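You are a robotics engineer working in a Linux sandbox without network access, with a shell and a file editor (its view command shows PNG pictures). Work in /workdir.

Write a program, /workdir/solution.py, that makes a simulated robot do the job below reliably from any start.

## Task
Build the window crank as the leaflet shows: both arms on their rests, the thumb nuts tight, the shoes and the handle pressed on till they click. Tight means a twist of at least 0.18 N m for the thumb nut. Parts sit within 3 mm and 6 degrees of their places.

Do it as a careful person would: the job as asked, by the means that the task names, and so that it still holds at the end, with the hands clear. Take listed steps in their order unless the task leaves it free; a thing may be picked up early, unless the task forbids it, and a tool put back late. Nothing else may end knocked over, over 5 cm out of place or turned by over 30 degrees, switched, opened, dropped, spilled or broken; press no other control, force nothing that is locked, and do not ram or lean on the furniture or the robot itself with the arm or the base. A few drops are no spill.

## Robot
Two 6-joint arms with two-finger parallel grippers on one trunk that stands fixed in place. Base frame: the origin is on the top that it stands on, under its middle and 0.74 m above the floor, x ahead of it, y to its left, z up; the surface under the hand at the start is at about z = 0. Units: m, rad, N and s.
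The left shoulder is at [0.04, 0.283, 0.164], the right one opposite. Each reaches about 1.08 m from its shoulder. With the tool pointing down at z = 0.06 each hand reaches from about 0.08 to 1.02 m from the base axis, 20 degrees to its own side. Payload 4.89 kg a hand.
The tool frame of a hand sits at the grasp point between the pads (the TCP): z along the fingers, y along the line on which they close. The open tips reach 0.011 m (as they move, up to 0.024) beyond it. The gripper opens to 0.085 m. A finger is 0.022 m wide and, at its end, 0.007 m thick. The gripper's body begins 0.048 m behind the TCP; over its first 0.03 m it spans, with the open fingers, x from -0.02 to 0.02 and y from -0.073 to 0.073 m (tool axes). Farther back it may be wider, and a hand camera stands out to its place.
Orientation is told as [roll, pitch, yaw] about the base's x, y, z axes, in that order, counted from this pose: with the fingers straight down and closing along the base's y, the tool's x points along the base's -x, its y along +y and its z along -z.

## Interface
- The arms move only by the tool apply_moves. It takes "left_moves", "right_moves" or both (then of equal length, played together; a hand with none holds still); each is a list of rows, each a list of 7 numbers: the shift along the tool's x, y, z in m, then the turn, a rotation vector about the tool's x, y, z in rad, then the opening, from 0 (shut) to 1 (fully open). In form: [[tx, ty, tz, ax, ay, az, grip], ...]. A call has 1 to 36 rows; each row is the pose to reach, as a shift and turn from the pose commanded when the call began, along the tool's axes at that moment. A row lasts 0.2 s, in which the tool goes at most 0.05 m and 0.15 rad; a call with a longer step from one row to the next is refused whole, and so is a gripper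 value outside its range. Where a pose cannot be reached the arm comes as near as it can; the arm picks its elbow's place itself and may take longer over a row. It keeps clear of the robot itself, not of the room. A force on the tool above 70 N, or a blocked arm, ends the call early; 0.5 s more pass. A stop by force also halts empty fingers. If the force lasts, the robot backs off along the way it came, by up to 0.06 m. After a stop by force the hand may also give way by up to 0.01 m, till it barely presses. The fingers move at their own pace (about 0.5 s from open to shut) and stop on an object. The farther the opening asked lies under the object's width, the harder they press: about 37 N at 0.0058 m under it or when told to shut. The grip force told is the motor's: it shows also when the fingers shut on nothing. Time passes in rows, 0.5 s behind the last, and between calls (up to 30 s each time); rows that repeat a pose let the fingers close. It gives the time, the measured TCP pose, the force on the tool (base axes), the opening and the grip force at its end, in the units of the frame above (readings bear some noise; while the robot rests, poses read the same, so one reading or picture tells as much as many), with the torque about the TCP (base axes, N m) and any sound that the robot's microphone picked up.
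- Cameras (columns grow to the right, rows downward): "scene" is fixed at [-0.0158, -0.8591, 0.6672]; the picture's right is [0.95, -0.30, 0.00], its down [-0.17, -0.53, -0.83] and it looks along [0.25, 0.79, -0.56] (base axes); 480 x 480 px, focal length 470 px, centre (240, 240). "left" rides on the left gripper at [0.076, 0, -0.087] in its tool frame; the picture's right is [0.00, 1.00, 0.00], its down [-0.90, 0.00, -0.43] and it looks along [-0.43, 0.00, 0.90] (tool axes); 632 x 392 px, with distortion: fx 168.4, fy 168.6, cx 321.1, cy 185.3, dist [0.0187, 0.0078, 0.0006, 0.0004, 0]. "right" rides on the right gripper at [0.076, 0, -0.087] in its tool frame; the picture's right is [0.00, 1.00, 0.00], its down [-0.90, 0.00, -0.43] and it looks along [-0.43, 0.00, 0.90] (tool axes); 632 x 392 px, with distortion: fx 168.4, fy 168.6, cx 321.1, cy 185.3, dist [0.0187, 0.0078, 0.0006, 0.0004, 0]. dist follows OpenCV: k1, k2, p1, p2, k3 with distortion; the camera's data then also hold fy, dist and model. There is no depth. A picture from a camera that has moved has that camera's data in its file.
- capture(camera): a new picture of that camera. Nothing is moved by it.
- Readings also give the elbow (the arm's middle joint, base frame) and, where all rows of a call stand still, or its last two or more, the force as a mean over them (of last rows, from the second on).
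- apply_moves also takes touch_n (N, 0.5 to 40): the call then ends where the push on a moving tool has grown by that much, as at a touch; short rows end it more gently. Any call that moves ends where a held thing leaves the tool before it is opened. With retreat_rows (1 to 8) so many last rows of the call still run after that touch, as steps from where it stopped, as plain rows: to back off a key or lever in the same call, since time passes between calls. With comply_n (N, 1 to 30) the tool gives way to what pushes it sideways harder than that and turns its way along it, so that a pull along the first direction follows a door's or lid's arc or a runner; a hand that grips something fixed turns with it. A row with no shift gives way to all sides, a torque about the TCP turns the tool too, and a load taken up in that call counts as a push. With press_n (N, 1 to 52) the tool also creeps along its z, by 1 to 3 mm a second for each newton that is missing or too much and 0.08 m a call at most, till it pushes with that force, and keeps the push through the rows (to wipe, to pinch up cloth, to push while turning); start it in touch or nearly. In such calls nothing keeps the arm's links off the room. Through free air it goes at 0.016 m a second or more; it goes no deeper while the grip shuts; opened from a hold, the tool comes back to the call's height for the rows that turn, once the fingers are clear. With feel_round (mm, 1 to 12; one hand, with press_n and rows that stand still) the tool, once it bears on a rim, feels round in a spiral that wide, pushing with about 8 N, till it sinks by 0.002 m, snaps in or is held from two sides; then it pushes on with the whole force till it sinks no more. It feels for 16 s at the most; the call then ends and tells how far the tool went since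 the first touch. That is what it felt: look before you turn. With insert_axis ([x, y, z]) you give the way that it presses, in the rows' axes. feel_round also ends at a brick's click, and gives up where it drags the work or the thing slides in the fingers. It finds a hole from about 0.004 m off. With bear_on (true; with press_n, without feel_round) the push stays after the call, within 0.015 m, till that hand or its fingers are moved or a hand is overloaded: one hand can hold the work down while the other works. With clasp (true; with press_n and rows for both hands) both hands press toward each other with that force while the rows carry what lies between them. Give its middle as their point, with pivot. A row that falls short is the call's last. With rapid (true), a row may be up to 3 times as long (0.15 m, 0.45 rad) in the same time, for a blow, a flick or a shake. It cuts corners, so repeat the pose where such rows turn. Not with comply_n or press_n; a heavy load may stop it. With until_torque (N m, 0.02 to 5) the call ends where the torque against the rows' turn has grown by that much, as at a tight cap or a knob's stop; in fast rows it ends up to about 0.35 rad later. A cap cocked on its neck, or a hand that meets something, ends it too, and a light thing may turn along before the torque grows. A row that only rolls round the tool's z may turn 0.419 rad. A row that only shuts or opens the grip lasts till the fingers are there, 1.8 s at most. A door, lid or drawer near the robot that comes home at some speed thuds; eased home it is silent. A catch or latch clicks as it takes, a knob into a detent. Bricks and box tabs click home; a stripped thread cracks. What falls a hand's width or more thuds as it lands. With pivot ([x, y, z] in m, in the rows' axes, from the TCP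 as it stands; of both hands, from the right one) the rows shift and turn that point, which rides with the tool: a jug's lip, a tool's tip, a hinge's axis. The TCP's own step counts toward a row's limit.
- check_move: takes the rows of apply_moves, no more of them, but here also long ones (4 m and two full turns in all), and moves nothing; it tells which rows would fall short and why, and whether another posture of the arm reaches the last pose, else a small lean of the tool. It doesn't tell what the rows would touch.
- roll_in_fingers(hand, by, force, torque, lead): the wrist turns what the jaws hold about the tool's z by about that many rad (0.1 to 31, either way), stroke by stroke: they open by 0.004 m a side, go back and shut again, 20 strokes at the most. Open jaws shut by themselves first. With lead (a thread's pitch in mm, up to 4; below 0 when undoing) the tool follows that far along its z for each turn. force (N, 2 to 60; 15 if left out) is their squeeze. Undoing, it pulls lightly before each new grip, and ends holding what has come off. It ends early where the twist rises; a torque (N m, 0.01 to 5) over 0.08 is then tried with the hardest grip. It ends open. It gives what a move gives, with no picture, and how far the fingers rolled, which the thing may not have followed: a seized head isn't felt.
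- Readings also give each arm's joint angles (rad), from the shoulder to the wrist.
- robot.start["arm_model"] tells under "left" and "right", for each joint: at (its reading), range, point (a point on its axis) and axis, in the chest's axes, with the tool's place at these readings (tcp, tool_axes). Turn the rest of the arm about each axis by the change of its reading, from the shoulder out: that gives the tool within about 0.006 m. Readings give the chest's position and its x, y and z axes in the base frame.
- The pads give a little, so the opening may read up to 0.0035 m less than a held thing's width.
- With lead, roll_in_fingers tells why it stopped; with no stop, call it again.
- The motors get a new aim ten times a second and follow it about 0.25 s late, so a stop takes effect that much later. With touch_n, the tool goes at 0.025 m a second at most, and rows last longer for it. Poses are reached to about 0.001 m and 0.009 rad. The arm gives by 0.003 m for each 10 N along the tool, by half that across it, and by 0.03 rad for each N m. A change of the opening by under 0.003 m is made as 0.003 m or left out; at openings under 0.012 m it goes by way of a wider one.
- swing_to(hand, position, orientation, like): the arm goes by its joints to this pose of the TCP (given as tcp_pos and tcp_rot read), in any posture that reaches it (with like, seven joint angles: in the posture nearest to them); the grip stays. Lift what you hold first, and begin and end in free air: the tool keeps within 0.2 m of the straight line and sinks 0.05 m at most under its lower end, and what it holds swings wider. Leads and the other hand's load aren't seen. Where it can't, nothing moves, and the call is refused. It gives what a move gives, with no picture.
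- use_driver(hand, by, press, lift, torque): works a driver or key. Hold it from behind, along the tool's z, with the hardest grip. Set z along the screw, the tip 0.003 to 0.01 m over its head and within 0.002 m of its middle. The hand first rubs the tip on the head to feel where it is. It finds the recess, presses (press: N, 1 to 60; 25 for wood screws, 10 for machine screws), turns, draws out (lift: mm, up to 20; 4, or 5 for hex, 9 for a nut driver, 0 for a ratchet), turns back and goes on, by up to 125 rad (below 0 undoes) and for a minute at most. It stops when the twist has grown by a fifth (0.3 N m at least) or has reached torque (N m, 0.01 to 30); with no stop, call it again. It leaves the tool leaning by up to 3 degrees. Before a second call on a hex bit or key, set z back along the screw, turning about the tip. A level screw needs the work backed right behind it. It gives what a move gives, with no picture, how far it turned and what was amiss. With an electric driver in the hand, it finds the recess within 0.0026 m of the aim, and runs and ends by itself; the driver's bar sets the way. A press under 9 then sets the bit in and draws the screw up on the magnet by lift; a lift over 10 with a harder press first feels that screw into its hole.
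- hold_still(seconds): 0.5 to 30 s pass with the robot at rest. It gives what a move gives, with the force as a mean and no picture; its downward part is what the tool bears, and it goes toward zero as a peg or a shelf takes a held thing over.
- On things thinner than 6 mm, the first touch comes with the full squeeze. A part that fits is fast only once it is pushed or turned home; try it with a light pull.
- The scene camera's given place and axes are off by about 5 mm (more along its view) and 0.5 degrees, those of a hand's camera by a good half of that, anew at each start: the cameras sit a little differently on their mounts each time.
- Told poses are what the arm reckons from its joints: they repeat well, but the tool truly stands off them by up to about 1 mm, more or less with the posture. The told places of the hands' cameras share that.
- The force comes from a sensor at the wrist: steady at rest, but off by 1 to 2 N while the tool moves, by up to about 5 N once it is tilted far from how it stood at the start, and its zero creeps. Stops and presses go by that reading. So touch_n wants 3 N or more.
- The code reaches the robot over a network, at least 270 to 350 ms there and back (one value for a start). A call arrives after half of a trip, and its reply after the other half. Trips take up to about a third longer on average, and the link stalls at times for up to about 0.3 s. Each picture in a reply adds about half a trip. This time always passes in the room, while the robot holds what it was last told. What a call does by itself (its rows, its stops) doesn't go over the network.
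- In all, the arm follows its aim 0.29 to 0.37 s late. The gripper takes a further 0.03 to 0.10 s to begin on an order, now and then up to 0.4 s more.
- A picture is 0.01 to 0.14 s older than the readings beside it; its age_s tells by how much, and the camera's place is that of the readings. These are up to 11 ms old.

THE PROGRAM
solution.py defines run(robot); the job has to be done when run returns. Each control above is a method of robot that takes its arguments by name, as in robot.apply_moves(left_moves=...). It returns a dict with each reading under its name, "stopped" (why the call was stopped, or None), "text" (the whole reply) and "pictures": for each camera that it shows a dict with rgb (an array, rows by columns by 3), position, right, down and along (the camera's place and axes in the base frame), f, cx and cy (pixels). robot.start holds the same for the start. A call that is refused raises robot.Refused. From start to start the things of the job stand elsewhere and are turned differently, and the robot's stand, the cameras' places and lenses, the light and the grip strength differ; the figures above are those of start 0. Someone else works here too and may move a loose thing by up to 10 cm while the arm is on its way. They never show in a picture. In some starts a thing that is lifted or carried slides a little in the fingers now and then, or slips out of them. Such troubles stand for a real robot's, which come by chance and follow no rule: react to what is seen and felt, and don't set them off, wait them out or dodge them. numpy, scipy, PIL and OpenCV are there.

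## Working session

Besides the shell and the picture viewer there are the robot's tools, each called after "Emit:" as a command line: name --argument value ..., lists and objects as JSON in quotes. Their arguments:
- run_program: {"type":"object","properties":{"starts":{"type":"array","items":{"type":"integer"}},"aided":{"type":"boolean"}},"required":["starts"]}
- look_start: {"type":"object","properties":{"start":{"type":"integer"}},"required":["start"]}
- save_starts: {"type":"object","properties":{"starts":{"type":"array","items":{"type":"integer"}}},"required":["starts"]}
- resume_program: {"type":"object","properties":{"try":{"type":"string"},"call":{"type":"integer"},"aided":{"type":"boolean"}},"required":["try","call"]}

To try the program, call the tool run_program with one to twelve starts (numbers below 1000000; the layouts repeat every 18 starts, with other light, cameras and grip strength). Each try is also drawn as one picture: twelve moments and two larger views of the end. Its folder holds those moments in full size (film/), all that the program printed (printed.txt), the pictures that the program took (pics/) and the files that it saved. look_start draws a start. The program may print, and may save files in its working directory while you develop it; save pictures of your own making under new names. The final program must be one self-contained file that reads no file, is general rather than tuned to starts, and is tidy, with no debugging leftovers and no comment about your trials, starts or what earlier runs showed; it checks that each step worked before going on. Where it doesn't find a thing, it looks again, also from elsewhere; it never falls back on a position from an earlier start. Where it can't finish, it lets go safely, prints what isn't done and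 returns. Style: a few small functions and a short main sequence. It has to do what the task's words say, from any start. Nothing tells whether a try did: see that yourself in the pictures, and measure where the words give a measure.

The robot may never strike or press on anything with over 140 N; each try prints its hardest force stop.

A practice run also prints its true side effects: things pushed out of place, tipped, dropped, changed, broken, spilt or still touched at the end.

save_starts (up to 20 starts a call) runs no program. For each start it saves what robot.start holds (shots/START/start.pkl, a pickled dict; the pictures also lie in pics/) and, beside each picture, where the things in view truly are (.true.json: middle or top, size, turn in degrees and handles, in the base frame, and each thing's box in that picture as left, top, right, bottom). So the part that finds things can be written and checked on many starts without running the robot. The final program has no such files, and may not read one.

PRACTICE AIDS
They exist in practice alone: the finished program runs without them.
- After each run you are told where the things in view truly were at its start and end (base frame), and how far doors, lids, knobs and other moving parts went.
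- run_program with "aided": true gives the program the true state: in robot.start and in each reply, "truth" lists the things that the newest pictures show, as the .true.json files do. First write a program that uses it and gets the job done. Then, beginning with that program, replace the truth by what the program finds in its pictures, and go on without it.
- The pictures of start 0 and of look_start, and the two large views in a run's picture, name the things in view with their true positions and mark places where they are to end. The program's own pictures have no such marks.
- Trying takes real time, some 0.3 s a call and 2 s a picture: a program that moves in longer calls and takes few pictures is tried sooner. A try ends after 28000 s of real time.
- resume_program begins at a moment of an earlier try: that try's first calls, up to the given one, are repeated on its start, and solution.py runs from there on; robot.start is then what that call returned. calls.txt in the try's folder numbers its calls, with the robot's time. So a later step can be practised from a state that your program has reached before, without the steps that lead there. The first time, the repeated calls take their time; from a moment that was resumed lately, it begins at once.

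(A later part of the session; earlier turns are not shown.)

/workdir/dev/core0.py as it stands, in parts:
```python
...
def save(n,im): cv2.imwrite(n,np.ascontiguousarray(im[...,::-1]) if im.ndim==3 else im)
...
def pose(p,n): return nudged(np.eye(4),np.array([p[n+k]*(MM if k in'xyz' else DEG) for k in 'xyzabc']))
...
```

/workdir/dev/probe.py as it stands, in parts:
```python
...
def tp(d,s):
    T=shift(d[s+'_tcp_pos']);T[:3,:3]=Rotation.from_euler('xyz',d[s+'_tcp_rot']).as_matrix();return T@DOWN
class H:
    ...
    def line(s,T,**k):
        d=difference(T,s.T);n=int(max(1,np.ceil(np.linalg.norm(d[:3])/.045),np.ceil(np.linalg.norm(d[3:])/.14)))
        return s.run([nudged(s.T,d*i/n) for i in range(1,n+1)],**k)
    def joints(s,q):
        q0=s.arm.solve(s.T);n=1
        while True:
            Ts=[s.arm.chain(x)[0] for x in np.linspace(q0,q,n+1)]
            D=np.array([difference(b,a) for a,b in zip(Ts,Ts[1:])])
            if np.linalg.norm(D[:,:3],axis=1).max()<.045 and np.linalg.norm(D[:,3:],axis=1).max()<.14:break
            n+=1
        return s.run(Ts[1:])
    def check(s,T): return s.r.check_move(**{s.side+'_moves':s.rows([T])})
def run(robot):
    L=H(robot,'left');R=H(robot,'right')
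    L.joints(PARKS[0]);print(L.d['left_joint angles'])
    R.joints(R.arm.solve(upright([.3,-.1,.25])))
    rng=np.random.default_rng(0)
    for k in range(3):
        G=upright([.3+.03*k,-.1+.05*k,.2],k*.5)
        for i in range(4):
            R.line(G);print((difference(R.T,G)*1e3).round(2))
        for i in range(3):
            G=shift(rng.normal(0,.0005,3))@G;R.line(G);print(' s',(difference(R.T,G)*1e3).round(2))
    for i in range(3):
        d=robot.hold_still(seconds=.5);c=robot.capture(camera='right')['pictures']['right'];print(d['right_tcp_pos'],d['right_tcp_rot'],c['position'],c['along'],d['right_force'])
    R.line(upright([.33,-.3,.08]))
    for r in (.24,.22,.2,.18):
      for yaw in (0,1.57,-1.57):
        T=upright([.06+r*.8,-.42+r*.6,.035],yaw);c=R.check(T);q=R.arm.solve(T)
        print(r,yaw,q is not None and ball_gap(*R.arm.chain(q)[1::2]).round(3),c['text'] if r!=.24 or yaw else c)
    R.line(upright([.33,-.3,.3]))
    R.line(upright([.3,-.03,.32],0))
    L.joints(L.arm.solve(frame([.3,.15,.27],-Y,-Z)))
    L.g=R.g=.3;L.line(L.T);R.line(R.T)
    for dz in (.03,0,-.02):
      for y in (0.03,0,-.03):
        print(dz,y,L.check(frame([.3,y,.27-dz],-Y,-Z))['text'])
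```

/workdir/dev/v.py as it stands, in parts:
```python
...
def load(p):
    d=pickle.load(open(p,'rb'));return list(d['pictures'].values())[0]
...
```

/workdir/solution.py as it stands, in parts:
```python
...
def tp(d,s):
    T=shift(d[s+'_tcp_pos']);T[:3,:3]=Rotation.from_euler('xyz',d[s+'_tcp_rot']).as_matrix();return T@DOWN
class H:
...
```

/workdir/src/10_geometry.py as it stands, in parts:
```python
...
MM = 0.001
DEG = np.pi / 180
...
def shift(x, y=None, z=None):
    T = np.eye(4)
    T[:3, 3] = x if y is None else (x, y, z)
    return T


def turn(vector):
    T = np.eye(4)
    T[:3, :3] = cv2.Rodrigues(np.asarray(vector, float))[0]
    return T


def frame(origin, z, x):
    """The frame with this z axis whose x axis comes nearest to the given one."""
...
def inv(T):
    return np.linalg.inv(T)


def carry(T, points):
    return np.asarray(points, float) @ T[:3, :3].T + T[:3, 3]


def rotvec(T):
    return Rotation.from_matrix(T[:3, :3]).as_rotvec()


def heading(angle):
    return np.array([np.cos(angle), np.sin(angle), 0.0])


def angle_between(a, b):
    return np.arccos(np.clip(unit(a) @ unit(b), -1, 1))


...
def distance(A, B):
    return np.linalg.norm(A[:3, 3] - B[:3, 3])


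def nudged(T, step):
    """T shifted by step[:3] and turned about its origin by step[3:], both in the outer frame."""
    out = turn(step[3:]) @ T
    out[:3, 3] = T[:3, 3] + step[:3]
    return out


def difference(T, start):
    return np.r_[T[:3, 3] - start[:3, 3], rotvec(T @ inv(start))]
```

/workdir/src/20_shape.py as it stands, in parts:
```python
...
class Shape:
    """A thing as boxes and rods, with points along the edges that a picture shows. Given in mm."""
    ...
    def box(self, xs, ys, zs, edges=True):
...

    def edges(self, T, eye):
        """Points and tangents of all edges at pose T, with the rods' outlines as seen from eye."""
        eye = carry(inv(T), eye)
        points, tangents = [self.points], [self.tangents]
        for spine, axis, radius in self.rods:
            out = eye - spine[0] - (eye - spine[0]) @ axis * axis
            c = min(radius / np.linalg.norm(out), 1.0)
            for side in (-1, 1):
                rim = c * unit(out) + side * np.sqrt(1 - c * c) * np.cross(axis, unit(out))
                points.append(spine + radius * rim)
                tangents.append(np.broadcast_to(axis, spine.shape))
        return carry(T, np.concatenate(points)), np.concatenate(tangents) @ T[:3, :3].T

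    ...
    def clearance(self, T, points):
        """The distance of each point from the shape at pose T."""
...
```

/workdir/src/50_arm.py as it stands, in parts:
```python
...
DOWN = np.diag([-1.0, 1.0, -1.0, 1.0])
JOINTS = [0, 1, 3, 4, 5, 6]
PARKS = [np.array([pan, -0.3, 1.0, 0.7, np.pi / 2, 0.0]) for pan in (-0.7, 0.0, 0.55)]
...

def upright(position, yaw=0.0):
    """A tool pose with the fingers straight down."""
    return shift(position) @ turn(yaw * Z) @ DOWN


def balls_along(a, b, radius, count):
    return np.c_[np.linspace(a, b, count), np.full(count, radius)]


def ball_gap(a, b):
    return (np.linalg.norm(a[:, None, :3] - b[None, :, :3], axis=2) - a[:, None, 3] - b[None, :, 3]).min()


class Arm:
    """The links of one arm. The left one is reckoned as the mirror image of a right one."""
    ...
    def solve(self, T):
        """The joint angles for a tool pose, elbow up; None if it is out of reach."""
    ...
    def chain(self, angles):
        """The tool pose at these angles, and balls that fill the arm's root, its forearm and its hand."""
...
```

```bash
cd /workdir; cat $(ls -d runs/* | tail -1)/printed.txt | cut -c1-420
```

```text
[-0.702, -0.302, 0.0, 1.002, 0.703, 1.569, -0.002]
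[-0.1 -0.6 -0.5 -2.   5.   0. ]
[-0.1  0.2  0.9 -2.   5.   0. ]
[-0.1   0.3  -0.2   4.   -5.    0.01]
[ 0.   0.4  0.1 -3.  -3.  -0. ]
 s [-0.36 -0.63 -0.52 -2.    5.    0.  ]
 s [ 0.78  0.33  0.1   3.   -5.    0.01]
 s [ 0.13 -0.04  0.55 -2.    5.    0.  ]
[-0.1  -0.1  -0.3  -2.48 -5.9  -2.01]
[-0.2  -0.2  -0.3   1.27  1.84  5.  ]
[-0.3  -0.4   0.5   1.28  1.83 -4.  ]
[ 0.2   0.8  -0.4   0.79  2.72  4.  ]
 s [ 0.03 -1.09  0.48 -2.   -6.78 -4.01]
 s [-0.4   0.72  0.1   0.79  2.72  4.  ]
 s [ 0.76 -0.11 -0.64  0.8   2.71 -4.  ]
[-0.3   0.4  -0.1   1.08  1.69  5.  ]
[ 0.1  -1.    0.9   0.54  0.84 -3.  ]
[-0.5   0.6  -0.1   0.54  0.84 -3.  ]
[ 0.4   0.1  -0.1  -1.01 -5.29  4.99]
 s [ 0.19 -0.42 -0.14  1.62  2.52 -3.  ]
 s [-0.39 -0.09 -0.31  1.62  2.52 -3.  ]
 s [ 0.46  0.56  0.26 -1.01 -5.29  4.99]
[0.3617, 0.0008, 0.2] [-0.005, -0.002, 1.005] [ 0.3205 -0.0636  0.2863] [ 0.2372  0.3627 -0.9012] [-0.4, 0.1, -0.2]
[0.3617, 0.0008, 0.2] [-0.005, -0.002, 1.005] [ 0.3205 -0.0636  0.2863] [ 0.2371  0.3627 -0.9012] [-0.3, 0.5, 0.0]
[0.3617, 0.0008, 0.2] [-0.005, -0.002, 1.005] [ 0.3205 -0.0636  0.2863] [ 0.2371  0.3627 -0.9012] [-0.7, 0.1, -0.5]
0.24 0 0.025 {'stopped': None, 'text': 'every row is in reach', 'every row is in reach': '', 'pictures': {}}
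0.24 1.57 0.025 every row is in reach
0.24 -1.57 0.025 every row is in reach
0.22 0 0.005 right hand would fall short: row 1 (row 1: the arm would meet the robot's body; short by 0.022 m and 0.0 rad; no clear posture reaches the last pose from here; it does with the tool turned by [-0.262, 0.0, 0.0] rad about the base axes)
0.22 1.57 0.012 right hand would fall short: row 1 (row 1: the arm would meet the robot's body; short by 0.021 m and 0.314 rad; no clear posture reaches the last pose from here; it does with the tool turned by [0.0, -0.262, 0.0] rad about the base axes)
0.22 -1.57 0.012 right hand would fall short: row 1 (row 1: the arm would meet the robot's body; short by 0.021 m and 0.314 rad; no clear posture reaches the last pose from here; it does with the tool turned by [0.0, 0.262, 0.0] rad about the base axes)
0.2 0 False right hand would fall short: row 1 (row 1: the arm would meet the robot's body; short by 0.038 m and 0.0 rad; no clear posture reaches the last pose from here; it does with the tool turned by [-0.192, 0.192, 0.0] rad about the base axes)
0.2 1.57 False right hand would fall short: row 1 (row 1: the arm would meet the robot's body; short by 0.037 m and 0.506 rad; no clear posture reaches the last pose from here; it does with the tool turned by [-0.192, -0.192, 0.0] rad about the base axes)
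0.2 -1.57 False right hand would fall short: row 1 (row 1: the arm would meet the robot's body; short by 0.038 m and 0.489 rad; no clear posture reaches the last pose from here; it does with the tool turned by [0.0, 0.262, 0.0] rad about the base axes)
0.18 0 False right hand would fall short: row 1 (row 1: the arm would meet the robot's body; short by 0.06 m and 0.0 rad; no clear posture reaches the last pose from here; it does with the tool turned by [-0.524, 0.0, 0.0] rad about the base axes)
0.18 1.57 False right hand would fall short: row 1 (row 1: the arm would meet the robot's body; short by 0.053 m and 0.628 rad; no clear posture reaches the last pose from here; it does with the tool turned by [-0.192, -0.192, 0.0] rad about the base axes)
0.18 -1.57 False right hand would fall short: row 1 (row 1: the arm would meet the robot's body; short by 0.054 m and 0.646 rad; no clear posture reaches the last pose from here; it does with the tool turned by [-0.192, -0.192, 0.0] rad about the base axes)
Traceback (most recent call last):
  File "solution.py", line 305, in run
    L.joints(L.arm.solve(frame([.3,.15,.27],-Y,-Z)))
    ~~~~~~~~^^^^^^^^^^^^^^^^^^^^^^^^^^^^^^^^^^^^^^^^
  File "solution.py", line 279, in joints
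    Ts=[s.arm.chain(x)[0] for x in np.linspace(q0,q,n+1)]
                                   ~~~~~~~~~~~^^^^^^^^^^
TypeError: unsupported operand type(s) for -: 'NoneType' and 'float'
```

```bash
cd /workdir; python3 - <<'E'
s=open('dev/probe.py').read()
s=s[:s.index('def run(robot)')]
open('dev/probe_h.py','w').write(s)
open('dev/probe.py','w').write(s+'''
def run(robot):
    L=H(robot,'left');R=H(robot,'right')
    L.joints(PARKS[0])
    R.joints(R.arm.solve(upright([.33,0,.2],.3)))
    log=[]
    def step(v):
        d=robot.apply_moves(right_moves=[[*map(float,v),1.0]]);log.append((np.array(v),tp(d,'right'),d['right_joint angles']))
    for ax in range(3):
        for sg in (1,-1):
            v=np.zeros(6);v[ax]=sg*.0003
            for i in range(7):step(v)
    rng=np.random.default_rng(0)
    for i in range(50):
        step(np.r_[rng.normal(0,1,3)*rng.choice([.0005,.003]),rng.normal(0,.003,3)*rng.choice([0,0,1])])
    pickle.dump((log,robot.start),open('log.pkl','wb'))
    R.joints(R.arm.solve(upright([.3,-.03,.32],0)))
    for yaw in np.arange(-3,3,.4):
        T=frame([.3,.15,.27],heading(yaw),-Z);print(round(yaw,1),L.arm.solve(T) is not None,end=' ')
    a=heading(-.7)
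    L.joints(L.arm.solve(frame(np.array([.3,-.03,.27])-.12*a,a,-Z)))
    R.line(upright([.3,-.03,.32],-.7+np.pi/2))
    L.g=R.g=.3;L.line(L.T);R.line(R.T)
    for dz in (0,-.02):
      for y in (0.04,0.02,0,-.02):
        print(dz,y,L.check(frame(np.array([.3,-.03,.27-dz])-y*a,a,-Z))['text'][:150])
''')
E
cat src/10_geometry.py src/20_shape.py src/50_arm.py dev/probe.py > solution.py
```

```text
(no output)
```

Emit:
run_program --starts '[0]'

```text
start 0: the program crashed; ended at 115 s after 97 calls; force stops 1, the hardest at 70 N; side effects: none; picture: runs/006_start0/film.png
truly, at the start (base frame, m): crank operator base middle [0.333, -0.049, 0.056], turned -90.0 degrees; bushing middle [0.281, 0.162, 0.011], turned 177.0 degrees; gear arm middle [0.308, 0.315, 0.028], turned 177.0 degrees; bushing middle [0.318, 0.367, 0.011], turned -97.0 degrees; gear arm middle [0.303, 0.225, 0.028], turned 177.0 degrees; worm shaft middle [0.355, -0.285, 0.025], turned -90.0 degrees; gear cover middle [0.365, -0.437, 0.015], turned 161.0 degrees; thumb nut middle [0.265, -0.441, 0.009], turned 176.0 degrees; thumb nut middle [0.442, -0.339, 0.009], turned -85.0 degrees; crank handle middle [0.169, -0.335, 0.019], turned -21.0 degrees; leaflet middle [0.535, 0.03, 0.133], turned -89.0 degrees; gear parts board middle [0.262, 0.272, 0.011], turned -93.0 degrees
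truly, at the end (base frame, m): crank operator base middle [0.333, -0.049, 0.056], turned -90.0 degrees; bushing middle [0.281, 0.162, 0.011], turned 177.0 degrees; gear arm middle [0.308, 0.315, 0.028], turned 177.0 degrees; bushing middle [0.318, 0.367, 0.011], turned -97.0 degrees; gear arm middle [0.303, 0.225, 0.028], turned 177.0 degrees; worm shaft middle [0.355, -0.285, 0.025], turned -90.0 degrees; gear cover middle [0.365, -0.437, 0.015], turned 161.0 degrees; slide shoe middle [0.129, 0.294, 0.016], turned 75.0 degrees; thumb nut middle [0.265, -0.441, 0.009], turned 176.0 degrees; slide shoe middle [0.12, 0.19, 0.016], turned 132.0 degrees; thumb nut middle [0.442, -0.339, 0.009], turned -85.0 degrees; crank handle middle [0.169, -0.335, 0.019], turned -21.0 degrees; leaflet middle [0.535, 0.03, 0.133], turned -89.0 degrees; gear parts board middle [0.262, 0.272, 0.011], turned -93.0 degrees; worm parts board middle [0.28, -0.335, 0.013], turned -90.0 degrees
-3.0 False -2.6 False -2.2 False -1.8 False -1.4 False -1.0 False -0.6 False -0.2 True 0.2 False 0.6 False 1.0 False 1.4 False 1.8 False 2.2 False 2.6 False STOP stopped in row 12 (left hand): the force on the tool passed its limit at 70 N (the readings are from after the stop); the commanded pose is now the measured one
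Traceback (most recent call last):
  File "solution.py", line 305, in run
    L.joints(L.arm.solve(frame(np.array([.3,-.03,.27])-.12*a,a,-Z)))
    ~~~~~~~~^^^^^^^^^^^^^^^^^^^^^^^^^^^^^^^^^^^^^^^^^^^^^^^^^^^^^^^^
  File "solution.py", line 283, in joints
    return s.run(Ts[1:])
           ~~~~~^^^^^^^^
  File "solution.py", line 270, in run
    d=s.r.apply_moves(**{s.side+'_moves':s.rows(Ts[i:i+20])},**k);s.T=tp(d,s.side);s.d=d
Refused: row 1 steps farther than a row can; nothing moved
```

```bash
cd /workdir; python3 - <<'E'
exec(open('/workdir/src/10_geometry.py').read());exec(open('/workdir/src/50_arm.py').read())
import pickle,glob
log,st=pickle.load(open(sorted(glob.glob('runs/*'))[-1]+'/log.pkl','rb'))
a=Arm(st,'right');C=upright([.33,0,.2],.3)
np.set_printoptions(linewidth=200,suppress=True,precision=1)
qp=a.solve(C)
for k,(v,T,q) in enumerate(log):
    C=C@shift(v[:3])@turn(v[3:]);qc=a.solve(C)
    if k<28 or 42<=k<62: print(k,(qc-qp)*1e3,(a.solve(T)-qc)*1e3,difference(T,C)[:3]*1e3)
    qp=qc
E
```

```text
0 [ 0.3 -0.6  0.6  0.   0.   0.3] [-2.   0.  -0.4 -1.9 -4.  -3. ] [-0. -0.  0.]
1 [ 0.3 -0.6  0.6  0.   0.   0.3] [-2.3  0.6 -1.  -1.9 -4.  -3.3] [0.3 0.1 0. ]
2 [ 0.3 -0.6  0.6  0.   0.   0.3] [-0.7 -0.   0.2 -1.3 -4.  -1.7] [-0.6  0.3 -0.2]
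3 [ 0.3 -0.6  0.6  0.   0.   0.3] [-1.   0.5 -0.4 -1.4 -4.  -2. ] [-0.4  0.4 -0.2]
4 [ 0.3 -0.6  0.6  0.   0.   0.3] [-2.5 -1.2  1.4 -1.3 -4.  -3.5] [-0.3 -0.6 -0.2]
5 [ 0.3 -0.6  0.6  0.   0.   0.3] [-2.8 -0.7  0.8 -1.3 -4.  -3.8] [ 0.  -0.5 -0.2]
6 [ 0.3 -0.6  0.6  0.   0.   0.3] [-0.9 -1.1  1.3 -1.3 -4.  -1.9] [-0.9 -0.1 -0.2]
7 [-0.3  0.6 -0.6 -0.   0.  -0.3] [-2.3 -0.4  1.4 -0.5 -4.  -3.3] [-0.2 -0.4 -0.5]
8 [-0.3  0.6 -0.6 -0.   0.  -0.3] [-1.8 -0.9  1.9 -0.5 -4.  -2.8] [-0.6 -0.4 -0.5]
9 [-0.3  0.6 -0.6 -0.   0.  -0.3] [-1.5 -1.5  2.5 -0.5 -4.  -2.5] [-0.9 -0.4 -0.5]
10 [-0.3  0.6 -0.6 -0.   0.  -0.3] [-0.3  0.   0.4 -1.1 -4.  -1.3] [-0.8  0.4 -0.3]
11 [-0.3  0.6 -0.6 -0.   0.  -0.3] [-2.1  0.3 -0.2 -1.4 -4.  -3.1] [ 0.1 -0.  -0.2]
12 [-0.3  0.6 -0.6 -0.   0.  -0.3] [-1.9 -0.1  0.6 -1.1 -4.  -2.9] [-0.2 -0.1 -0.3]
13 [-0.3  0.6 -0.6 -0.   0.  -0.3] [-1.6 -0.7  1.1 -1.  -4.  -2.6] [-0.5 -0.2 -0.3]
14 [ 0.6  0.5 -0.5 -0.   0.   0.6] [-2.2 -1.2  1.6 -1.  -4.  -3.2] [-0.4 -0.5 -0.3]
15 [ 0.6  0.5 -0.5 -0.   0.   0.6] [-1.5  0.3  0.1 -1.1 -4.  -2.5] [-0.2  0.1 -0.3]
16 [ 0.6  0.5 -0.5 -0.   0.   0.6] [-2.2 -0.   0.4 -1.1 -4.  -3.2] [-0.  -0.2 -0.3]
17 [ 0.6  0.5 -0.5 -0.   0.   0.6] [-2.8 -0.5  0.9 -1.  -4.  -3.8] [ 0.1 -0.4 -0.3]
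18 [ 0.6  0.5 -0.5 -0.   0.   0.6] [-1.3 -1.5  1.7 -1.3 -4.  -2.3] [-0.9 -0.3 -0.2]
19 [ 0.6  0.5 -0.5 -0.   0.   0.6] [-0.1  1.1 -1.  -2.2 -2.2 -1.1] [-0.4  0.3 -0.3]
20 [ 0.6  0.5 -0.5 -0.   0.   0.6] [-1.5  0.2  0.2 -1.1 -4.  -2.5] [-0.3  0.1 -0.3]
21 [-0.6 -0.5  0.5  0.   0.  -0.6] [-0.9  0.6 -0.3 -1.1 -4.  -1.9] [-0.4  0.4 -0.3]
22 [-0.6 -0.5  0.5  0.   0.  -0.6] [-0.3  1.1 -0.7 -1.1 -4.  -1.3] [-0.5  0.7 -0.3]
23 [-0.6 -0.5  0.5  0.   0.  -0.6] [-0.7 -0.6  1.1 -1.  -4.  -1.7] [-0.8  0.1 -0.3]
24 [-0.6 -0.5  0.5  0.   0.  -0.6] [-1.9  0.4  0.  -1.1 -4.  -2.9] [-0.   0.  -0.3]
25 [-0.6 -0.5  0.5  0.   0.  -0.6] [-1.3  0.8 -0.7 -1.4 -4.  -2.3] [-0.1  0.3 -0.2]
26 [-0.6 -0.5  0.5  0.   0.  -0.6] [-0.8  1.2 -1.1 -1.4 -4.  -1.8] [-0.2  0.6 -0.2]
27 [-0.6 -0.5  0.5  0.   0.  -0.6] [-1.3 -1.   1.4 -1.  -4.  -2.3] [-0.7 -0.2 -0.3]
42 [-0.1  0.1  0.8  0.9  0.  -0.1] [-1.1 -0.8  0.4 -1.9 -4.  -2.1] [-0.7 -0.   0. ]
43 [ 1.3 -4.5  4.7  6.5  3.   0.6] [ 0.3 -0.5 -0.4 -3.5  0.9  1. ] [-0.5 -0.5  0.1]
44 [-1.2  0.3 -1.1 -0.8 -0.  -1.2] [ 0.3  0.  -0.2 -2.8  0.9  0.9] [-0.4 -0.5 -0.2]
45 [-0.  -1.6  2.2  0.6 -0.  -0. ] [ 0.3  1.6 -2.4 -3.3  0.9  1. ] [ 0.1  0.  -0. ]
46 [ 0.1  0.7 -9.1 -8.4  0.   0.1] [ 1.3  0.3 -0.6 -3.8  0.5  1.9] [-1.  -0.2 -0.2]
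47 [ 2.4 -0.7  1.   1.9  5.7  6.9] [2.8 0.3 0.3 0.6 2.8 7.9] [-0.7  0.3 -0.2]
48 [ 2.1  3.1 -4.8 -8.9  1.5  7.5] [-0.7  1.9 -3.  -5.6 -2.  -2. ] [-0.1  0.1 -0.1]
49 [ 7.4 -9.4  0.7 -6.2  3.5  8.5] [ 1.4  1.1 -1.5 -3.3  2.  -1. ] [-0.4 -0.1 -0.2]
50 [ 5.2 -2.1 -7.5 -9.6  0.   5.2] [ 2.   1.5 -2.7 -4.1  2.  -1.5] [-0.4  0.2  0.1]
51 [ 0.5  3.6 -5.8 -2.2  0.   0.5] [ 2.1 -0.9 -0.5 -3.5  2.5 -0.4] [-1.  -0.4  0.3]
52 [4.  1.5 0.2 2.8 6.7 2. ] [-0.8  0.6 -1.1 -3.7 -4.2 -1.3] [-0.7  0.2 -0.2]
53 [0.4 0.1 2.7 2.7 0.  0.4] [-2.2 -0.5  1.1 -2.6 -4.2 -2.7] [-0.5 -0.6 -0.5]
54 [-2.2  2.9 -3.3 -3.9 -4.3 -3. ] [ 1.2 -0.9  1.2  0.6  0.1  1.5] [-0.7  0.1 -0.1]
55 [ 0.3 -2.1  1.2 -0.9  0.   0.3] [0.9 1.2 0.  1.5 0.1 1.2] [-0.1  0.5 -0.4]
56 [-1.4 -1.   2.6  4.7  1.   1.1] [ 0.6 -0.1 -0.2 -3.  -0.9 -1.6] [-0.9 -0.1 -0.2]
57 [-1.3  0.8 -0.1  0.8 -0.  -1.3] [ 0.3 -0.5 -0.5 -3.8 -0.9 -1.9] [-0.8 -0.3  0.1]
58 [0.1 0.5 0.4 0.9 0.  0.1] [ 0.3 -1.2 -0.8 -4.7 -0.9 -1.9] [-0.9 -0.4  0.5]
59 [ 7.5 -0.2  7.3  6.9  0.   7.5] [ 1.4  0.7 -0.2 -4.1  0.4 -1.8] [-1.1 -0.3 -0.6]
60 [ -4.    6.5 -11.4  -4.1  -3.2  -3. ] [ 1.5  1.6 -3.7 -6.5  1.8 -0.8] [-0.4  0.   0.3]
61 [ 3.5 -4.3 13.2  8.8  0.   3.5] [ 2.   1.8 -3.  -5.6  1.8 -0.3] [-0.6  0.1 -0. ]
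```

```bash
cd /workdir; ls runs/006_start0/film | tr '\n' ' '; python3 -c "
from PIL import Image
im=Image.open('runs/006_start0/film.png');print(im.size);im.thumbnail((1300,1300));im.save('/tmp/a.png')"
```

```text
00_0s.png 01_11s.png 02_22s.png 03_34s.png 04_45s.png 05_56s.png 06_62s.png 07_73s.png 08_84s.png 09_96s.png 10_107s.png 11_115s.png (1280, 1000)
```

View /tmp/a.png

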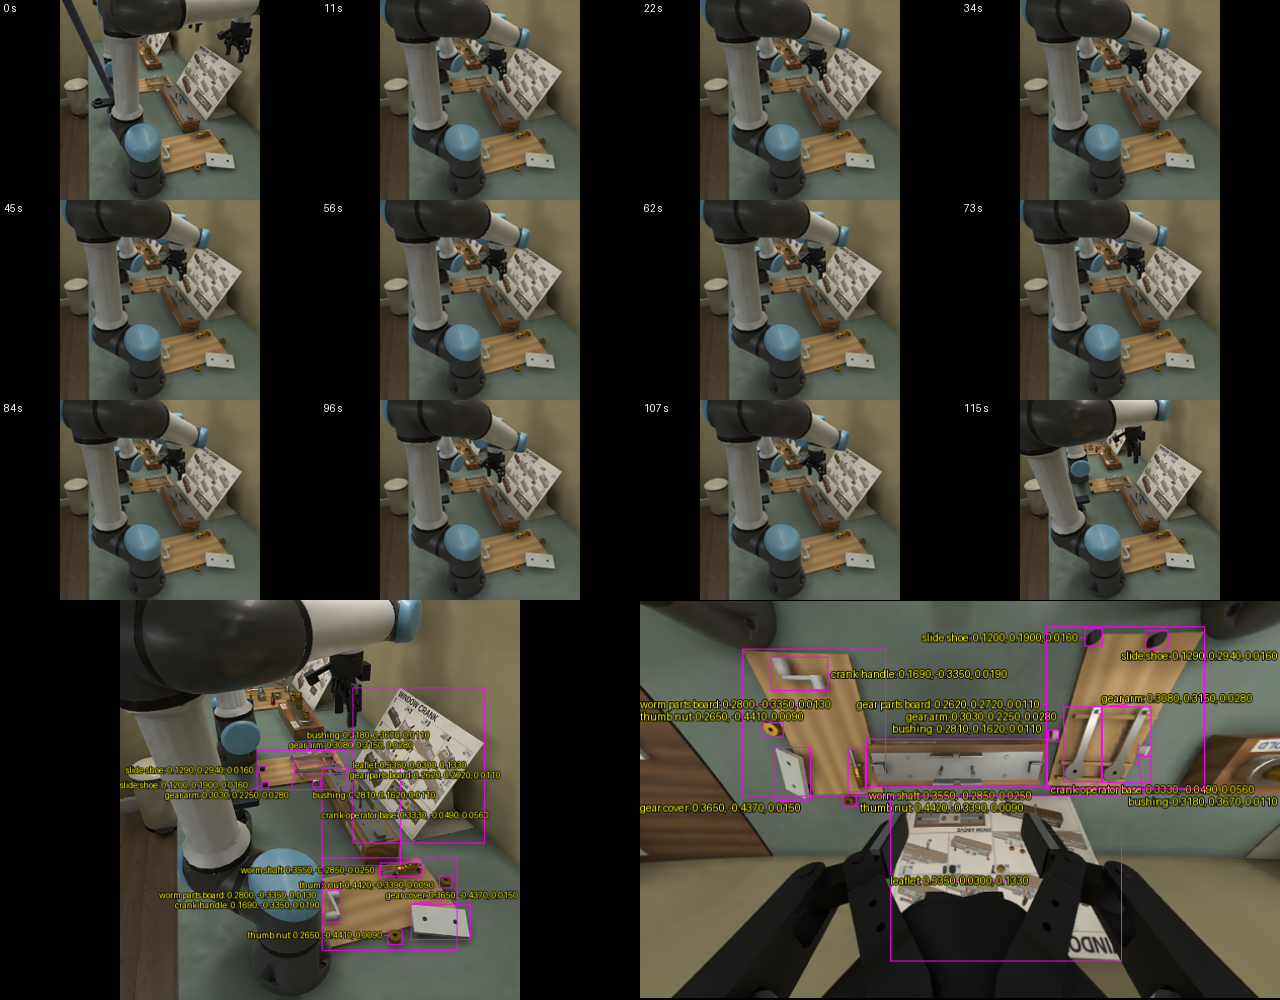

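```bash
cd /workdir; cat > src/60_hand.py <<'E'
# ---------------------------------------------------------------- the hands

FULL = 0.085


class Trouble(Exception):
    """A step went wrong or cannot be done as things stand."""


def tip_reach(opening):
    """How far the finger tips stand beyond the TCP: they swing forward as they shut."""
    return np.sqrt(0.0575 ** 2 - (opening / 2 - 0.0057) ** 2) - 0.033


def finger_points(opening):
    """Points on the skin of both fingers, in the tool frame."""
    rows = [(0, 0), (7, 0), (0, 5), (7, 5), (0, 11), (7.5, 11), (0, 18), (9, 18), (0, 26), (15, 26),
            (0, 36), (24, 36), (32, 46), (34, 58)]
    points = np.array([(x, side * y, -z) for x in (-11, -5.5, 0, 5.5, 11) for y, z in rows for side in (-1, 1)]) * MM
    points[:, 1] += np.tile([-opening / 2, opening / 2], len(points) // 2)
    return points + tip_reach(opening) * Z


def steps_needed(poses, step):
    gaps = np.array([difference(b, a) for a, b in zip(poses, poses[1:])])
    return max(np.linalg.norm(gaps[:, :3], axis=1).max() / step, np.linalg.norm(gaps[:, 3:], axis=1).max() / 0.13)


def straight(start, goal, step=0.04):
    count = max(1, int(np.ceil(steps_needed([start, goal], step))))
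    return [nudged(start, difference(goal, start) * k / count) for k in range(1, count + 1)]


class Hand:
    def __init__(self, robot, side):
        self.robot, self.side = robot, side
        self.arm = Arm(robot.start, side)
        self.mount = np.eye(4)
        self.load = None
        self.gap = FULL
        self.read(robot.start)
        self.aim = self.pose

    def read(self, reply):
        self.reply = reply
        self.pose = shift(reply[self.side + "_tcp_pos"])
        self.pose[:3, :3] = Rotation.from_euler("xyz", reply[self.side + "_tcp_rot"]).as_matrix() @ DOWN[:3, :3]
        self.angles = np.array(reply[self.side + "_joint angles"])[JOINTS]
        self.opening = reply[self.side + "_opening"]
        self.force = np.array(reply[self.side + "_force"])

    def follow(self, poses, **options):
        """Runs the poses as rows. Returns why the arm stopped, if it did."""
        for first in range(0, len(poses), 36):
            steps = [inv(self.aim) @ T for T in poses[first:first + 36]]
            rows = [[*map(float, T[:3, 3]), *map(float, rotvec(T)), float(self.gap / FULL)] for T in steps]
            self.read(self.robot.apply_moves(**{self.side + "_moves": rows}, **options))
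            aim = self.aim @ steps[-1]
            error = difference(self.pose, aim)
            if self.reply["stopped"] or "press_n" in options or np.linalg.norm(error[:3]) > 3 * MM:
                self.aim = self.pose
            else:
                self.aim = nudged(aim, error * np.repeat([1.0 if distance(aim, self.aim) > 0.04 else 0.4, 0.3], 3))
            if self.reply["stopped"]:
                return self.reply["stopped"]
        return None

    def glide(self, goal, step=0.04, **options):
        return self.follow(straight(self.aim, goal, step), **options)

    def settle(self, goal, within=0.3 * MM):
        """Goes to the pose, and tries again while the joints' friction leaves the tool off it."""
        for _ in range(6):
            self.glide(goal)
            if distance(self.pose, goal) < within:
                break

    def set_gap(self, gap):
        self.gap = float(np.clip(gap, 0, FULL))
        self.follow([self.aim])

    def look(self):
        return View(self.robot.capture(camera=self.side)["pictures"][self.side], self)


E
cat > src/70_cell.py <<'E'
# ---------------------------------------------------------------- the workplace and ways through it

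MAST = np.r_[balls_along([0, 0, 0.03], [0, 0, 0.08], 0.06, 2), balls_along([0.04, 0, 0.09], [-0.08, 0, 0.09], 0.035, 4),
             balls_along([-0.01, 0, 0.1], [-0.2, 0, 1.0], 0.04, 16)]


class Thing:
    def __init__(self, kind, pose):
        self.kind, self.pose = kind, pose
        self.shape = SHAPES[kind]
        self.placed = False

    @property
    def at(self):
        return self.pose[:3, 3]


class Cell:
    def __init__(self, robot):
        self.hands = [Hand(robot, side) for side in ("left", "right")]
        self.things = []

    def other(self, hand):
        return self.hands[hand is self.hands[0]]

    def all(self, kind):
        return [thing for thing in self.things if thing.kind == kind]

    def room(self, balls, but=()):
        """How far the balls keep from the table and from the known things."""
        least = (balls[:, 2] - balls[:, 3]).min()
        for thing in self.things:
            near = balls[np.linalg.norm(balls[:, :3] - thing.at, axis=1) - balls[:, 3] < thing.shape.size + 0.03]
            if len(near) and thing not in but:
                least = min(least, (thing.shape.clearance(thing.pose, near[:, :3]) - near[:, 3]).min())
        return least

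    def clear(self, hand, angles, others, gap=None, margin=6 * MM, but=()):
        """Whether the arm at these angles is clear of the room, of itself and of the other arm in one of its postures."""
        if angles is None:
            return False
        T, root, forearm, front = hand.arm.chain(angles)
        points = finger_points(hand.opening if gap is None else gap)
        if hand.load and gap is None:
            points = np.r_[points, carry(hand.load.pose, hand.load.shape.skin)]
        fingers = np.c_[carry(T, points), np.zeros(len(points))]
        tool = np.r_[front[-10:], fingers[::9]]
        if ball_gap(root, np.r_[front, tool]) < 0.028 or ball_gap(forearm, tool) < 0.02:
            return False
        moving = np.r_[root[9:], forearm, front]
        if ball_gap(MAST, np.r_[moving, tool]) < 0.025:
            return False
        if self.room(moving) < 8 * MM or self.room(fingers, but) < margin:
            return False
        arm = self.other(hand).arm
        return not others or any(ball_gap(np.r_[moving, tool], np.concatenate(arm.chain(q)[1:])) > 0.028 for q in others)

    def reaches(self, hand, T, **how):
        return self.clear(hand, hand.arm.solve(T), PARKS, **how)

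    def route(self, hand, goal, others):
        """Rows to the goal: up, across by the joints and down. None if no height gives a clear way."""
        near = distance(hand.pose, goal) < 0.13
        for height in ([0.0] if near else []) + [0.2, 0.28, 0.36, 0.46]:
            ends = [shift(max(0, height - T[2, 3]) * Z) @ T for T in (hand.aim, goal)]
            a, b = (hand.arm.solve(T) for T in ends)
            if a is None or b is None:
                continue
            across = [hand.arm.chain(q)[0] for q in np.linspace(a, b, 13)]
            count = int(12 * steps_needed(across, 0.042)) + 1
            across = [hand.arm.chain(q)[0] for q in np.linspace(a, b, count + 1)]
            up = straight(hand.aim, ends[0]) if distance(hand.aim, ends[0]) > MM else []
            down = straight(ends[1], goal) if distance(goal, ends[1]) > MM else []
            if min(T[2, 3] for T in across) < min(height, 0.2) - 0.02:
                continue
            rows = up + across[1:] + down
            if all(self.clear(hand, hand.arm.solve(T), others, margin=3 * MM) for T in rows[1:] or rows):
                return rows
        return None

    def drive(self, hand, rows):
        if hand.follow(rows):
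            raise Trouble(f"the {hand.side} hand was stopped on its way: {hand.reply['stopped']}")

    def park(self, hand, parks=PARKS):
        for park in parks:
            rows = self.route(hand, hand.arm.chain(park)[0], [self.other(hand).angles])
            if rows:
                self.drive(hand, rows)
                return True
        return False

    def travel(self, hand, goal, then=()):
        """Takes the hand to the goal, after the other arm has made room for it and for the poses to follow."""
        other = self.other(hand)

        def way(posture):
            poses = [hand.arm.solve(T) for T in then]
            if all(q is not None and ball_gap(*(np.concatenate(arm.chain(angles)[1:]) for arm, angles in
                                                ((hand.arm, q), (other.arm, posture)))) > 0.028 for q in poses):
                return self.route(hand, goal, [posture])

        for last in (False, True):
            rows = way(other.angles)
            if rows:
                return self.drive(hand, rows)
            for park in PARKS:
                rows = way(park)
                if rows and self.park(other, [park]):
                    return self.drive(hand, rows)
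            if last or not self.park(hand):
                raise Trouble(f"there is no clear way for the {hand.side} hand")

    def viewpoint(self, point, reach, hands=None, unlike=(), ray=22 * DEG):
        """A hand and a tool pose that show the point from this far, from another side than the given views."""
        options = []
        for hand, yaw, lean in itertools.product(hands or self.hands, np.arange(0, 360, 20) * DEG, (0, -20, 20, -40)):
            T = turn(yaw * Z) @ turn(lean * DEG * Y) @ DOWN
            sight = T[:3, :3] @ [-np.sin(ray), 0, np.cos(ray)]
            T = shift(point - reach * sight) @ T @ shift(-MOUNT[:3, 3])
            angles = hand.arm.solve(T)
            if angles is not None:
                alike = sum(max(0, 0.6 - angle_between(sight, point - view.eye)) for view in unlike)
                options.append((8 * alike + abs(lean) / 25 + 0.15 * np.abs(angles - hand.angles).sum(), hand, T))
        for _, hand, T in sorted(options, key=lambda option: option[0]):
            if self.reaches(hand, T, margin=12 * MM):
                return hand, T
        return None, None

    def look_at(self, point, reach, hands=None, unlike=(), **how):
        for further in (0, 0.03, 0.07, 0.15):
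            hand, T = self.viewpoint(point, reach + further, hands, unlike, **how)
            if hand:
                self.travel(hand, T)
                return hand.look()
        raise Trouble(f"no hand can look at {np.round(point, 3)}")


E
python3 - <<'E'
s=open('src/20_shape.py').read()
s=s.replace('''    def edges(self, T, eye):''','''    @functools.cached_property
    def skin(self):
        """The corners of all solids."""
        corners = np.array(list(itertools.product((-1, 1), repeat=3)))
        return np.concatenate([carry(place, corners * half) for place, half, _ in self.solids])

    @functools.cached_property
    def size(self):
        return np.linalg.norm(self.skin, axis=1).max()

    def edges(self, T, eye):''')
open('src/20_shape.py','w').write(s)
s=open('src/10_geometry.py').read()
open('src/10_geometry.py','w').write('import functools\n'+s)
E
cat > dev/collect.py <<'E'
import pickle
MOUNT=frame([0.0762,0,-0.0865],[-0.4305,0,0.9026],Y)
LOG=[];TRUTH={}
class View:
    def __init__(s,pic,hand): s.eye=pic['position'];s.d=dict(pic=pic,side=hand.side,opening=hand.opening,pose=hand.pose,angles=[h.angles for h in CELL.hands]);LOG.append(s.d)
    def tag(s,t): s.d['tag']=t;return s
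SHAPES={'base':Shape().box((-180,180),(-45,45),(0,90),False).box((-40,40),(-5,5),(0,113),False),'leaflet':Shape(),'low':Shape().box((-80,80),(-40,40),(0,36),False),'faucet':Shape().box((-150,150),(-60,60),(0,142),False)}
for i in range(13): SHAPES['leaflet'].box((-210,210),(-96+i*10.3,130),(0,20.4*(i+1)),False)
class Rec:
    def __init__(s,r): s.r=r;s.start=r.start;s.note(r.start)
    def note(s,d):
        for t in d.get('truth') or []: TRUTH[(t['name'],tuple(t['centre']))]=t
    def __getattr__(s,n):
        def f(**k):
            d=getattr(s.r,n)(**k);s.note(d);return d
        return f
def run(robot):
    global CELL
    robot=Rec(robot);cell=CELL=Cell(robot);L,R=cell.hands
    try:
        for h in cell.hands:
            h.glide(shift(-0.03,0,max(0,.36-h.pose[2,3]))@h.pose)
        for h in cell.hands:
            sg=1 if h is L else -1
            for p in ((.37,.17,.34),(.37,.55,.34)):
                cell.travel(h,upright([p[0],sg*p[1],p[2]]));h.look().tag('survey')
            cell.park(h)
        T=list(TRUTH.values())
        get=lambda n:[t for t in T if t['name']==n]
        at=lambda t:shift(t['centre'][0],t['centre'][1],0)@turn(t['yaw']*DEG*Z)
        b=get('crank operator base')[0];B=at(b)
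        cell.things=[Thing('base',B)]+[Thing('leaflet',at(t)) for t in get('leaflet')]+[Thing('low',at(t)) for t in get('gear arm')+get('gear cover')]+[Thing('faucet',at(t)) for t in get('faucet body')]
        for h in cell.hands:
            vs=[]
            for k in range(4): vs.append(cell.look_at(B[:3,3]+0.08*Z,(0.2,0.17,0.17,0.17)[k],[h],vs,ray=25*DEG).tag('cal'))
            cell.park(h)
        for n in ('gear parts board','worm parts board'):
            t=get(n)[0];vs=[]
            for y in (-70,70): vs.append(cell.look_at(carry(at(t),[0,y*MM,0.01]),0.27,None,vs,ray=10*DEG).tag('board'))
        T=list(TRUTH.values())
        for n in ('bushing','slide shoe','gear arm','worm shaft','gear cover','thumb nut','crank handle'):
            for t in get(n):
                vs=[]
                for k in range(2):
                    v=cell.look_at(np.array(t['centre']),0.19 if n in('gear arm','gear cover') else 0.145,[h for h in cell.hands if h.side==vs[0].d['side']] if vs else None,vs)
                    vs.append(v.tag((n,tuple(t['centre']))))
    finally:
        pickle.dump(dict(log=LOG,truth=list(TRUTH.values()),start=robot.start),open('data.pkl','wb'))
        print(len(LOG),len(TRUTH))
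E
cat src/10_geometry.py src/20_shape.py src/50_arm.py src/60_hand.py src/70_cell.py dev/collect.py > solution.py
cat > dev/fake.py <<'E'
# kinematic stand-in for the robot, to shake out plain bugs before a real try
import pickle,sys,json,numpy as np,time
ns={};exec(open('/workdir/solution.py').read(),ns);globals().update(ns)
class Fake:
    def __init__(s,k):
        s.start=pickle.load(open(f'/workdir/shots/{k}/start.pkl','rb'))
        s.start['truth']=[t for c in('scene','left','right') for t in json.load(open(f'/workdir/shots/{k}/pics/000_{c}.true.json'))['things']]
        s.h={x:Hand(s,x) for x in('left','right')};s.d=dict(s.start);s.n=0
    def apply_moves(s,**k):
        for x,h in s.h.items():
            if x+'_moves' in k:
                prev=np.eye(4)
                for r in k[x+'_moves']:
                    T=shift(r[:3])@turn(r[3:6]);d=difference(T,prev);prev=T;s.n+=1
                    assert np.linalg.norm(d[:3])<.05 and np.linalg.norm(d[3:])<.15,d
                h.pose=h.pose@T;q=h.arm.solve(h.pose)
                s.d[x+'_tcp_pos']=h.pose[:3,3];s.d[x+'_tcp_rot']=Rotation.from_matrix((h.pose@DOWN)[:3,:3]).as_euler('xyz');s.d[x+'_joint angles']=np.insert(q,2,0)
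        return dict(s.d)
    def capture(s,camera): return {'pictures':{camera:{'position':carry(s.h[camera].pose,MOUNT[:3,3])}}}
for k in map(int,sys.argv[1:]):
    t=time.time();f=Fake(k);ns['LOG'].clear();ns['TRUTH'].clear()
    try: run(f)
    except (Trouble,IndexError) as e: print('ERR',repr(e))
    print(k,'rows',f.n,round(time.time()-t,1))
E
cd /tmp; python3 /workdir/dev/fake.py 0 2 4 6 7 8 11 13 15 16 17
```

```text
14 12
ERR IndexError('list index out of range')
0 rows 267 0.5
19 15
ERR Trouble('there is no clear way for the left hand')
2 rows 352 1.7
36 14
4 rows 524 1.2
16 15
ERR Trouble('there is no clear way for the left hand')
6 rows 313 1.1
18 16
ERR Trouble('there is no clear way for the right hand')
7 rows 353 1.7
12 15
ERR IndexError('list index out of range')
8 rows 251 0.5
37 15
ERR Trouble('there is no clear way for the left hand')
11 rows 723 3.1
36 14
13 rows 671 1.9
19 14
ERR Trouble('there is no clear way for the right hand')
15 rows 426 2.0
12 13
ERR IndexError('list index out of range')
16 rows 247 0.5
38 15
17 rows 748 2.2
```

```bash
cd /tmp; cat > /tmp/dbg.py <<'E'
import sys
src=open('/workdir/dev/fake.py').read().split('for k in map')[0];exec(src)
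old=Cell.travel
def why(c,hand,q,others):
    if q is None:return 'ik'
    T,root,fo,fr=hand.arm.chain(q);fi=np.c_[carry(T,finger_points(.085)),np.zeros(140)];tool=np.r_[fr[-10:],fi[::9]];mv=np.r_[root[9:],fo,fr]
    return np.round([ball_gap(root,np.r_[fr,tool]),ball_gap(fo,tool),ball_gap(MAST,np.r_[mv,tool]),c.room(mv),c.room(fi)]+[ball_gap(np.r_[mv,tool],np.concatenate(c.other(hand).arm.chain(p)[1:])) for p in others],3)
def tr(c,hand,goal,then=()):
    try: old(c,hand,goal,then)
    except Trouble:
        print(hand.side,hand.pose[:3,3].round(2),goal[:3,3].round(3),goal[:3,2].round(2),c.other(hand).pose[:3,3].round(2))
        for dz in (0,.03,.06,.1,.15): print(dz,why(c,hand,hand.arm.solve(shift(0,0,dz)@goal),PARKS))
        raise
Cell.travel=tr
for k in (2,6,7,11,15):
    ns['LOG'].clear();ns['TRUTH'].clear()
    try: run(Fake(k))
    except Trouble: pass
E
python3 /tmp/dbg.py
```

```text
left [0.32 0.46 0.63] [0.191 0.366 0.057] [-0.11  0.63 -0.77] [ 0.39 -0.36  0.19]
0 [0.035 0.061 0.189 0.048 0.041 0.405 0.402 0.452]
0.03 [0.033 0.061 0.189 0.078 0.071 0.401 0.408 0.458]
0.06 [0.027 0.061 0.189 0.108 0.101 0.396 0.417 0.453]
0.1 [0.031 0.061 0.189 0.109 0.141 0.392 0.43  0.425]
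0.15 [0.036 0.061 0.189 0.109 0.191 0.378 0.437 0.392]
19 15
left [0.32 0.46 0.63] [0.297 0.449 0.054] [ 0.  0. -1.] [ 0.41 -0.31  0.19]
0 [0.039 0.078 0.087 0.043 0.029 0.269 0.313 0.305]
0.03 [0.061 0.078 0.057 0.109 0.043 0.257 0.292 0.309]
0.06 [0.063 0.078 0.037 0.109 0.057 0.251 0.281 0.315]
0.1 [0.066 0.078 0.021 0.109 0.143 0.248 0.273 0.321]
0.15 [0.084 0.078 0.014 0.109 0.193 0.247 0.269 0.325]
16 15
right [ 0.32 -0.46  0.63] [0.178 0.307 0.054] [ 0.  0. -1.] [0.25 0.16 0.06]
0 [ 0.278  0.078  0.043  0.094  0.043 -0.08  -0.002  0.038]
0.03 [ 0.277  0.078  0.05   0.109  0.073 -0.081 -0.01   0.033]
0.06 [ 0.277  0.078  0.057  0.109  0.103 -0.064 -0.02   0.028]
0.1 [ 0.276  0.078  0.065  0.109  0.143 -0.068 -0.009  0.03 ]
0.15 [ 0.275  0.078  0.071  0.109  0.193 -0.055  0.016  0.052]
18 16
left [0.32 0.46 0.63] [ 0.214 -0.396  0.072] [-0.06 -0.34 -0.94] [ 0.18 -0.19  0.63]
0 [ 0.281  0.075  0.048  0.105  0.039 -0.026  0.03   0.03 ]
0.03 [ 0.281  0.075  0.05   0.109  0.061 -0.031  0.02   0.028]
0.06 [ 0.28   0.075  0.054  0.109  0.117 -0.032  0.02   0.028]
0.1 [ 0.279  0.075  0.059  0.109  0.157 -0.013  0.03   0.034]
0.15 [0.278 0.075 0.065 0.109 0.207 0.009 0.049 0.049]
37 15
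right [0.14 0.26 0.05] [0.12  0.251 0.059] [-0.06  0.34 -0.94] [0.18 0.19 0.63]
0 [ 0.267  0.075  0.066  0.092  0.044 -0.012 -0.025  0.041]
0.03 [ 0.268  0.075  0.074  0.109  0.074 -0.022 -0.037  0.03 ]
0.06 [ 0.269  0.075  0.077  0.109  0.104 -0.019 -0.034  0.026]
0.1 [ 0.272  0.075  0.086  0.109  0.144 -0.028 -0.04   0.035]
0.15 [ 0.276  0.075  0.096  0.109  0.194 -0.029 -0.015  0.047]
19 14
```

```bash
cd /workdir; python3 - <<'E'
s=open('src/70_cell.py').read()
a=s.index('    def route(');b=s.index('    def drive(')
s=s[:a]+'''    def rise(self, hand, T, others):
        """Rows from T straight up towards the travelling height, as far as they are clear."""
        rows = straight(T, shift((SKY + 0.03 - T[2, 3]) * Z) @ T, 0.035) if T[2, 3] < SKY + 0.02 else []
        return list(itertools.takewhile(lambda T: self.clear(hand, hand.arm.solve(T), others, margin=0), rows))

    def sweep(self, hand, stations, others):
        """Rows that go by the joints through the stations, high except near both ends. None if they are not clear."""
        ends = [hand.arm.chain(q)[0][:3, 3] for q in (stations[0], stations[-1])]
        rows = []
        for a, b in zip(stations, stations[1:]):
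            count = int(10 * steps_needed([hand.arm.chain(q)[0] for q in np.linspace(a, b, 11)], 0.042)) + 1
            for q in np.linspace(a, b, count + 1)[1:]:
                rows.append(hand.arm.chain(q)[0])
                x, y, z = rows[-1][:3, 3]
                floor = min([SKY] + [end[2] - 0.015 + 0.4 * np.hypot(x - end[0], y - end[1]) for end in ends])
                if z < floor or not self.clear(hand, q, others, margin=3 * MM):
                    return None
        return rows

    def route(self, hand, goal, others):
        """Rows to the goal: up, across and down, with detours where needed. None if no clear way is found."""
        start, end = hand.arm.solve(hand.aim), hand.arm.solve(goal)
        if not self.clear(hand, end, others, margin=3 * MM):
            return None
        if start is None:
            start = hand.angles
        rows = distance(hand.aim, goal) < 0.12 and self.sweep(hand, [start, end], others)
        if rows:
            return rows
        up, down = self.rise(hand, hand.aim, others), self.rise(hand, goal, others)
        start, end = (hand.arm.solve(rows[-1]) if rows else q for rows, q in ((up, start), (down, end)))
        for attempt in range(150):
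            detour = []
            for share in np.sort(self.dice.random(min(2, -(-attempt // 40)))):
                T = hand.arm.chain(start + share * (end - start))[0]
                detour.append(hand.arm.solve(shift(self.dice.normal([0.02, 0, 0.06], [0.07, 0.09, 0.06])) @ T))
            rows = all(q is not None for q in detour) and self.sweep(hand, [start, *detour, end], others)
            if rows:
                return up + rows + down[-2::-1] + [goal]
        return None

'''+s[b:]
s=s.replace("        self.things = []\n","        self.things = []\n        self.dice = np.random.default_rng(0)\n")
s=s.replace("MAST = ","SKY = 0.17\nMAST = ")
s=s.replace('''        return self.clear(hand, hand.arm.solve(T), PARKS, **how)''','''        return all(self.clear(hand, hand.arm.solve(shift(lift * Z) @ T), PARKS, **how) for lift in (0, 0.04, 0.08))''')
open('src/70_cell.py','w').write(s)
E
sed -i "s/t=get(n)\[0\];vs=\[\]/if not get(n): continue\n            t=get(n)[0];vs=[]/" dev/collect.py
cat src/10_geometry.py src/20_shape.py src/50_arm.py src/60_hand.py src/70_cell.py dev/collect.py > solution.py
cd /tmp; python3 /workdir/dev/fake.py $(seq 0 17) | paste - - | head -40
```

```text
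32 12	0 rows 659 1.7
36 15	1 rows 770 1.9
38 15	2 rows 822 1.9
36 15	3 rows 810 1.9
36 14	4 rows 547 1.4
34 14	5 rows 687 1.8
36 15	6 rows 694 2.0
38 16	7 rows 714 1.8
36 15	8 rows 711 1.8
36 16	9 rows 692 1.9
36 14	10 rows 756 1.8
38 15	11 rows 744 2.0
34 14	12 rows 669 1.6
36 14	13 rows 701 2.0
32 12	14 rows 656 1.6
36 14	15 rows 689 1.8
32 13	16 rows 651 1.6
38 15	17 rows 766 1.8
```

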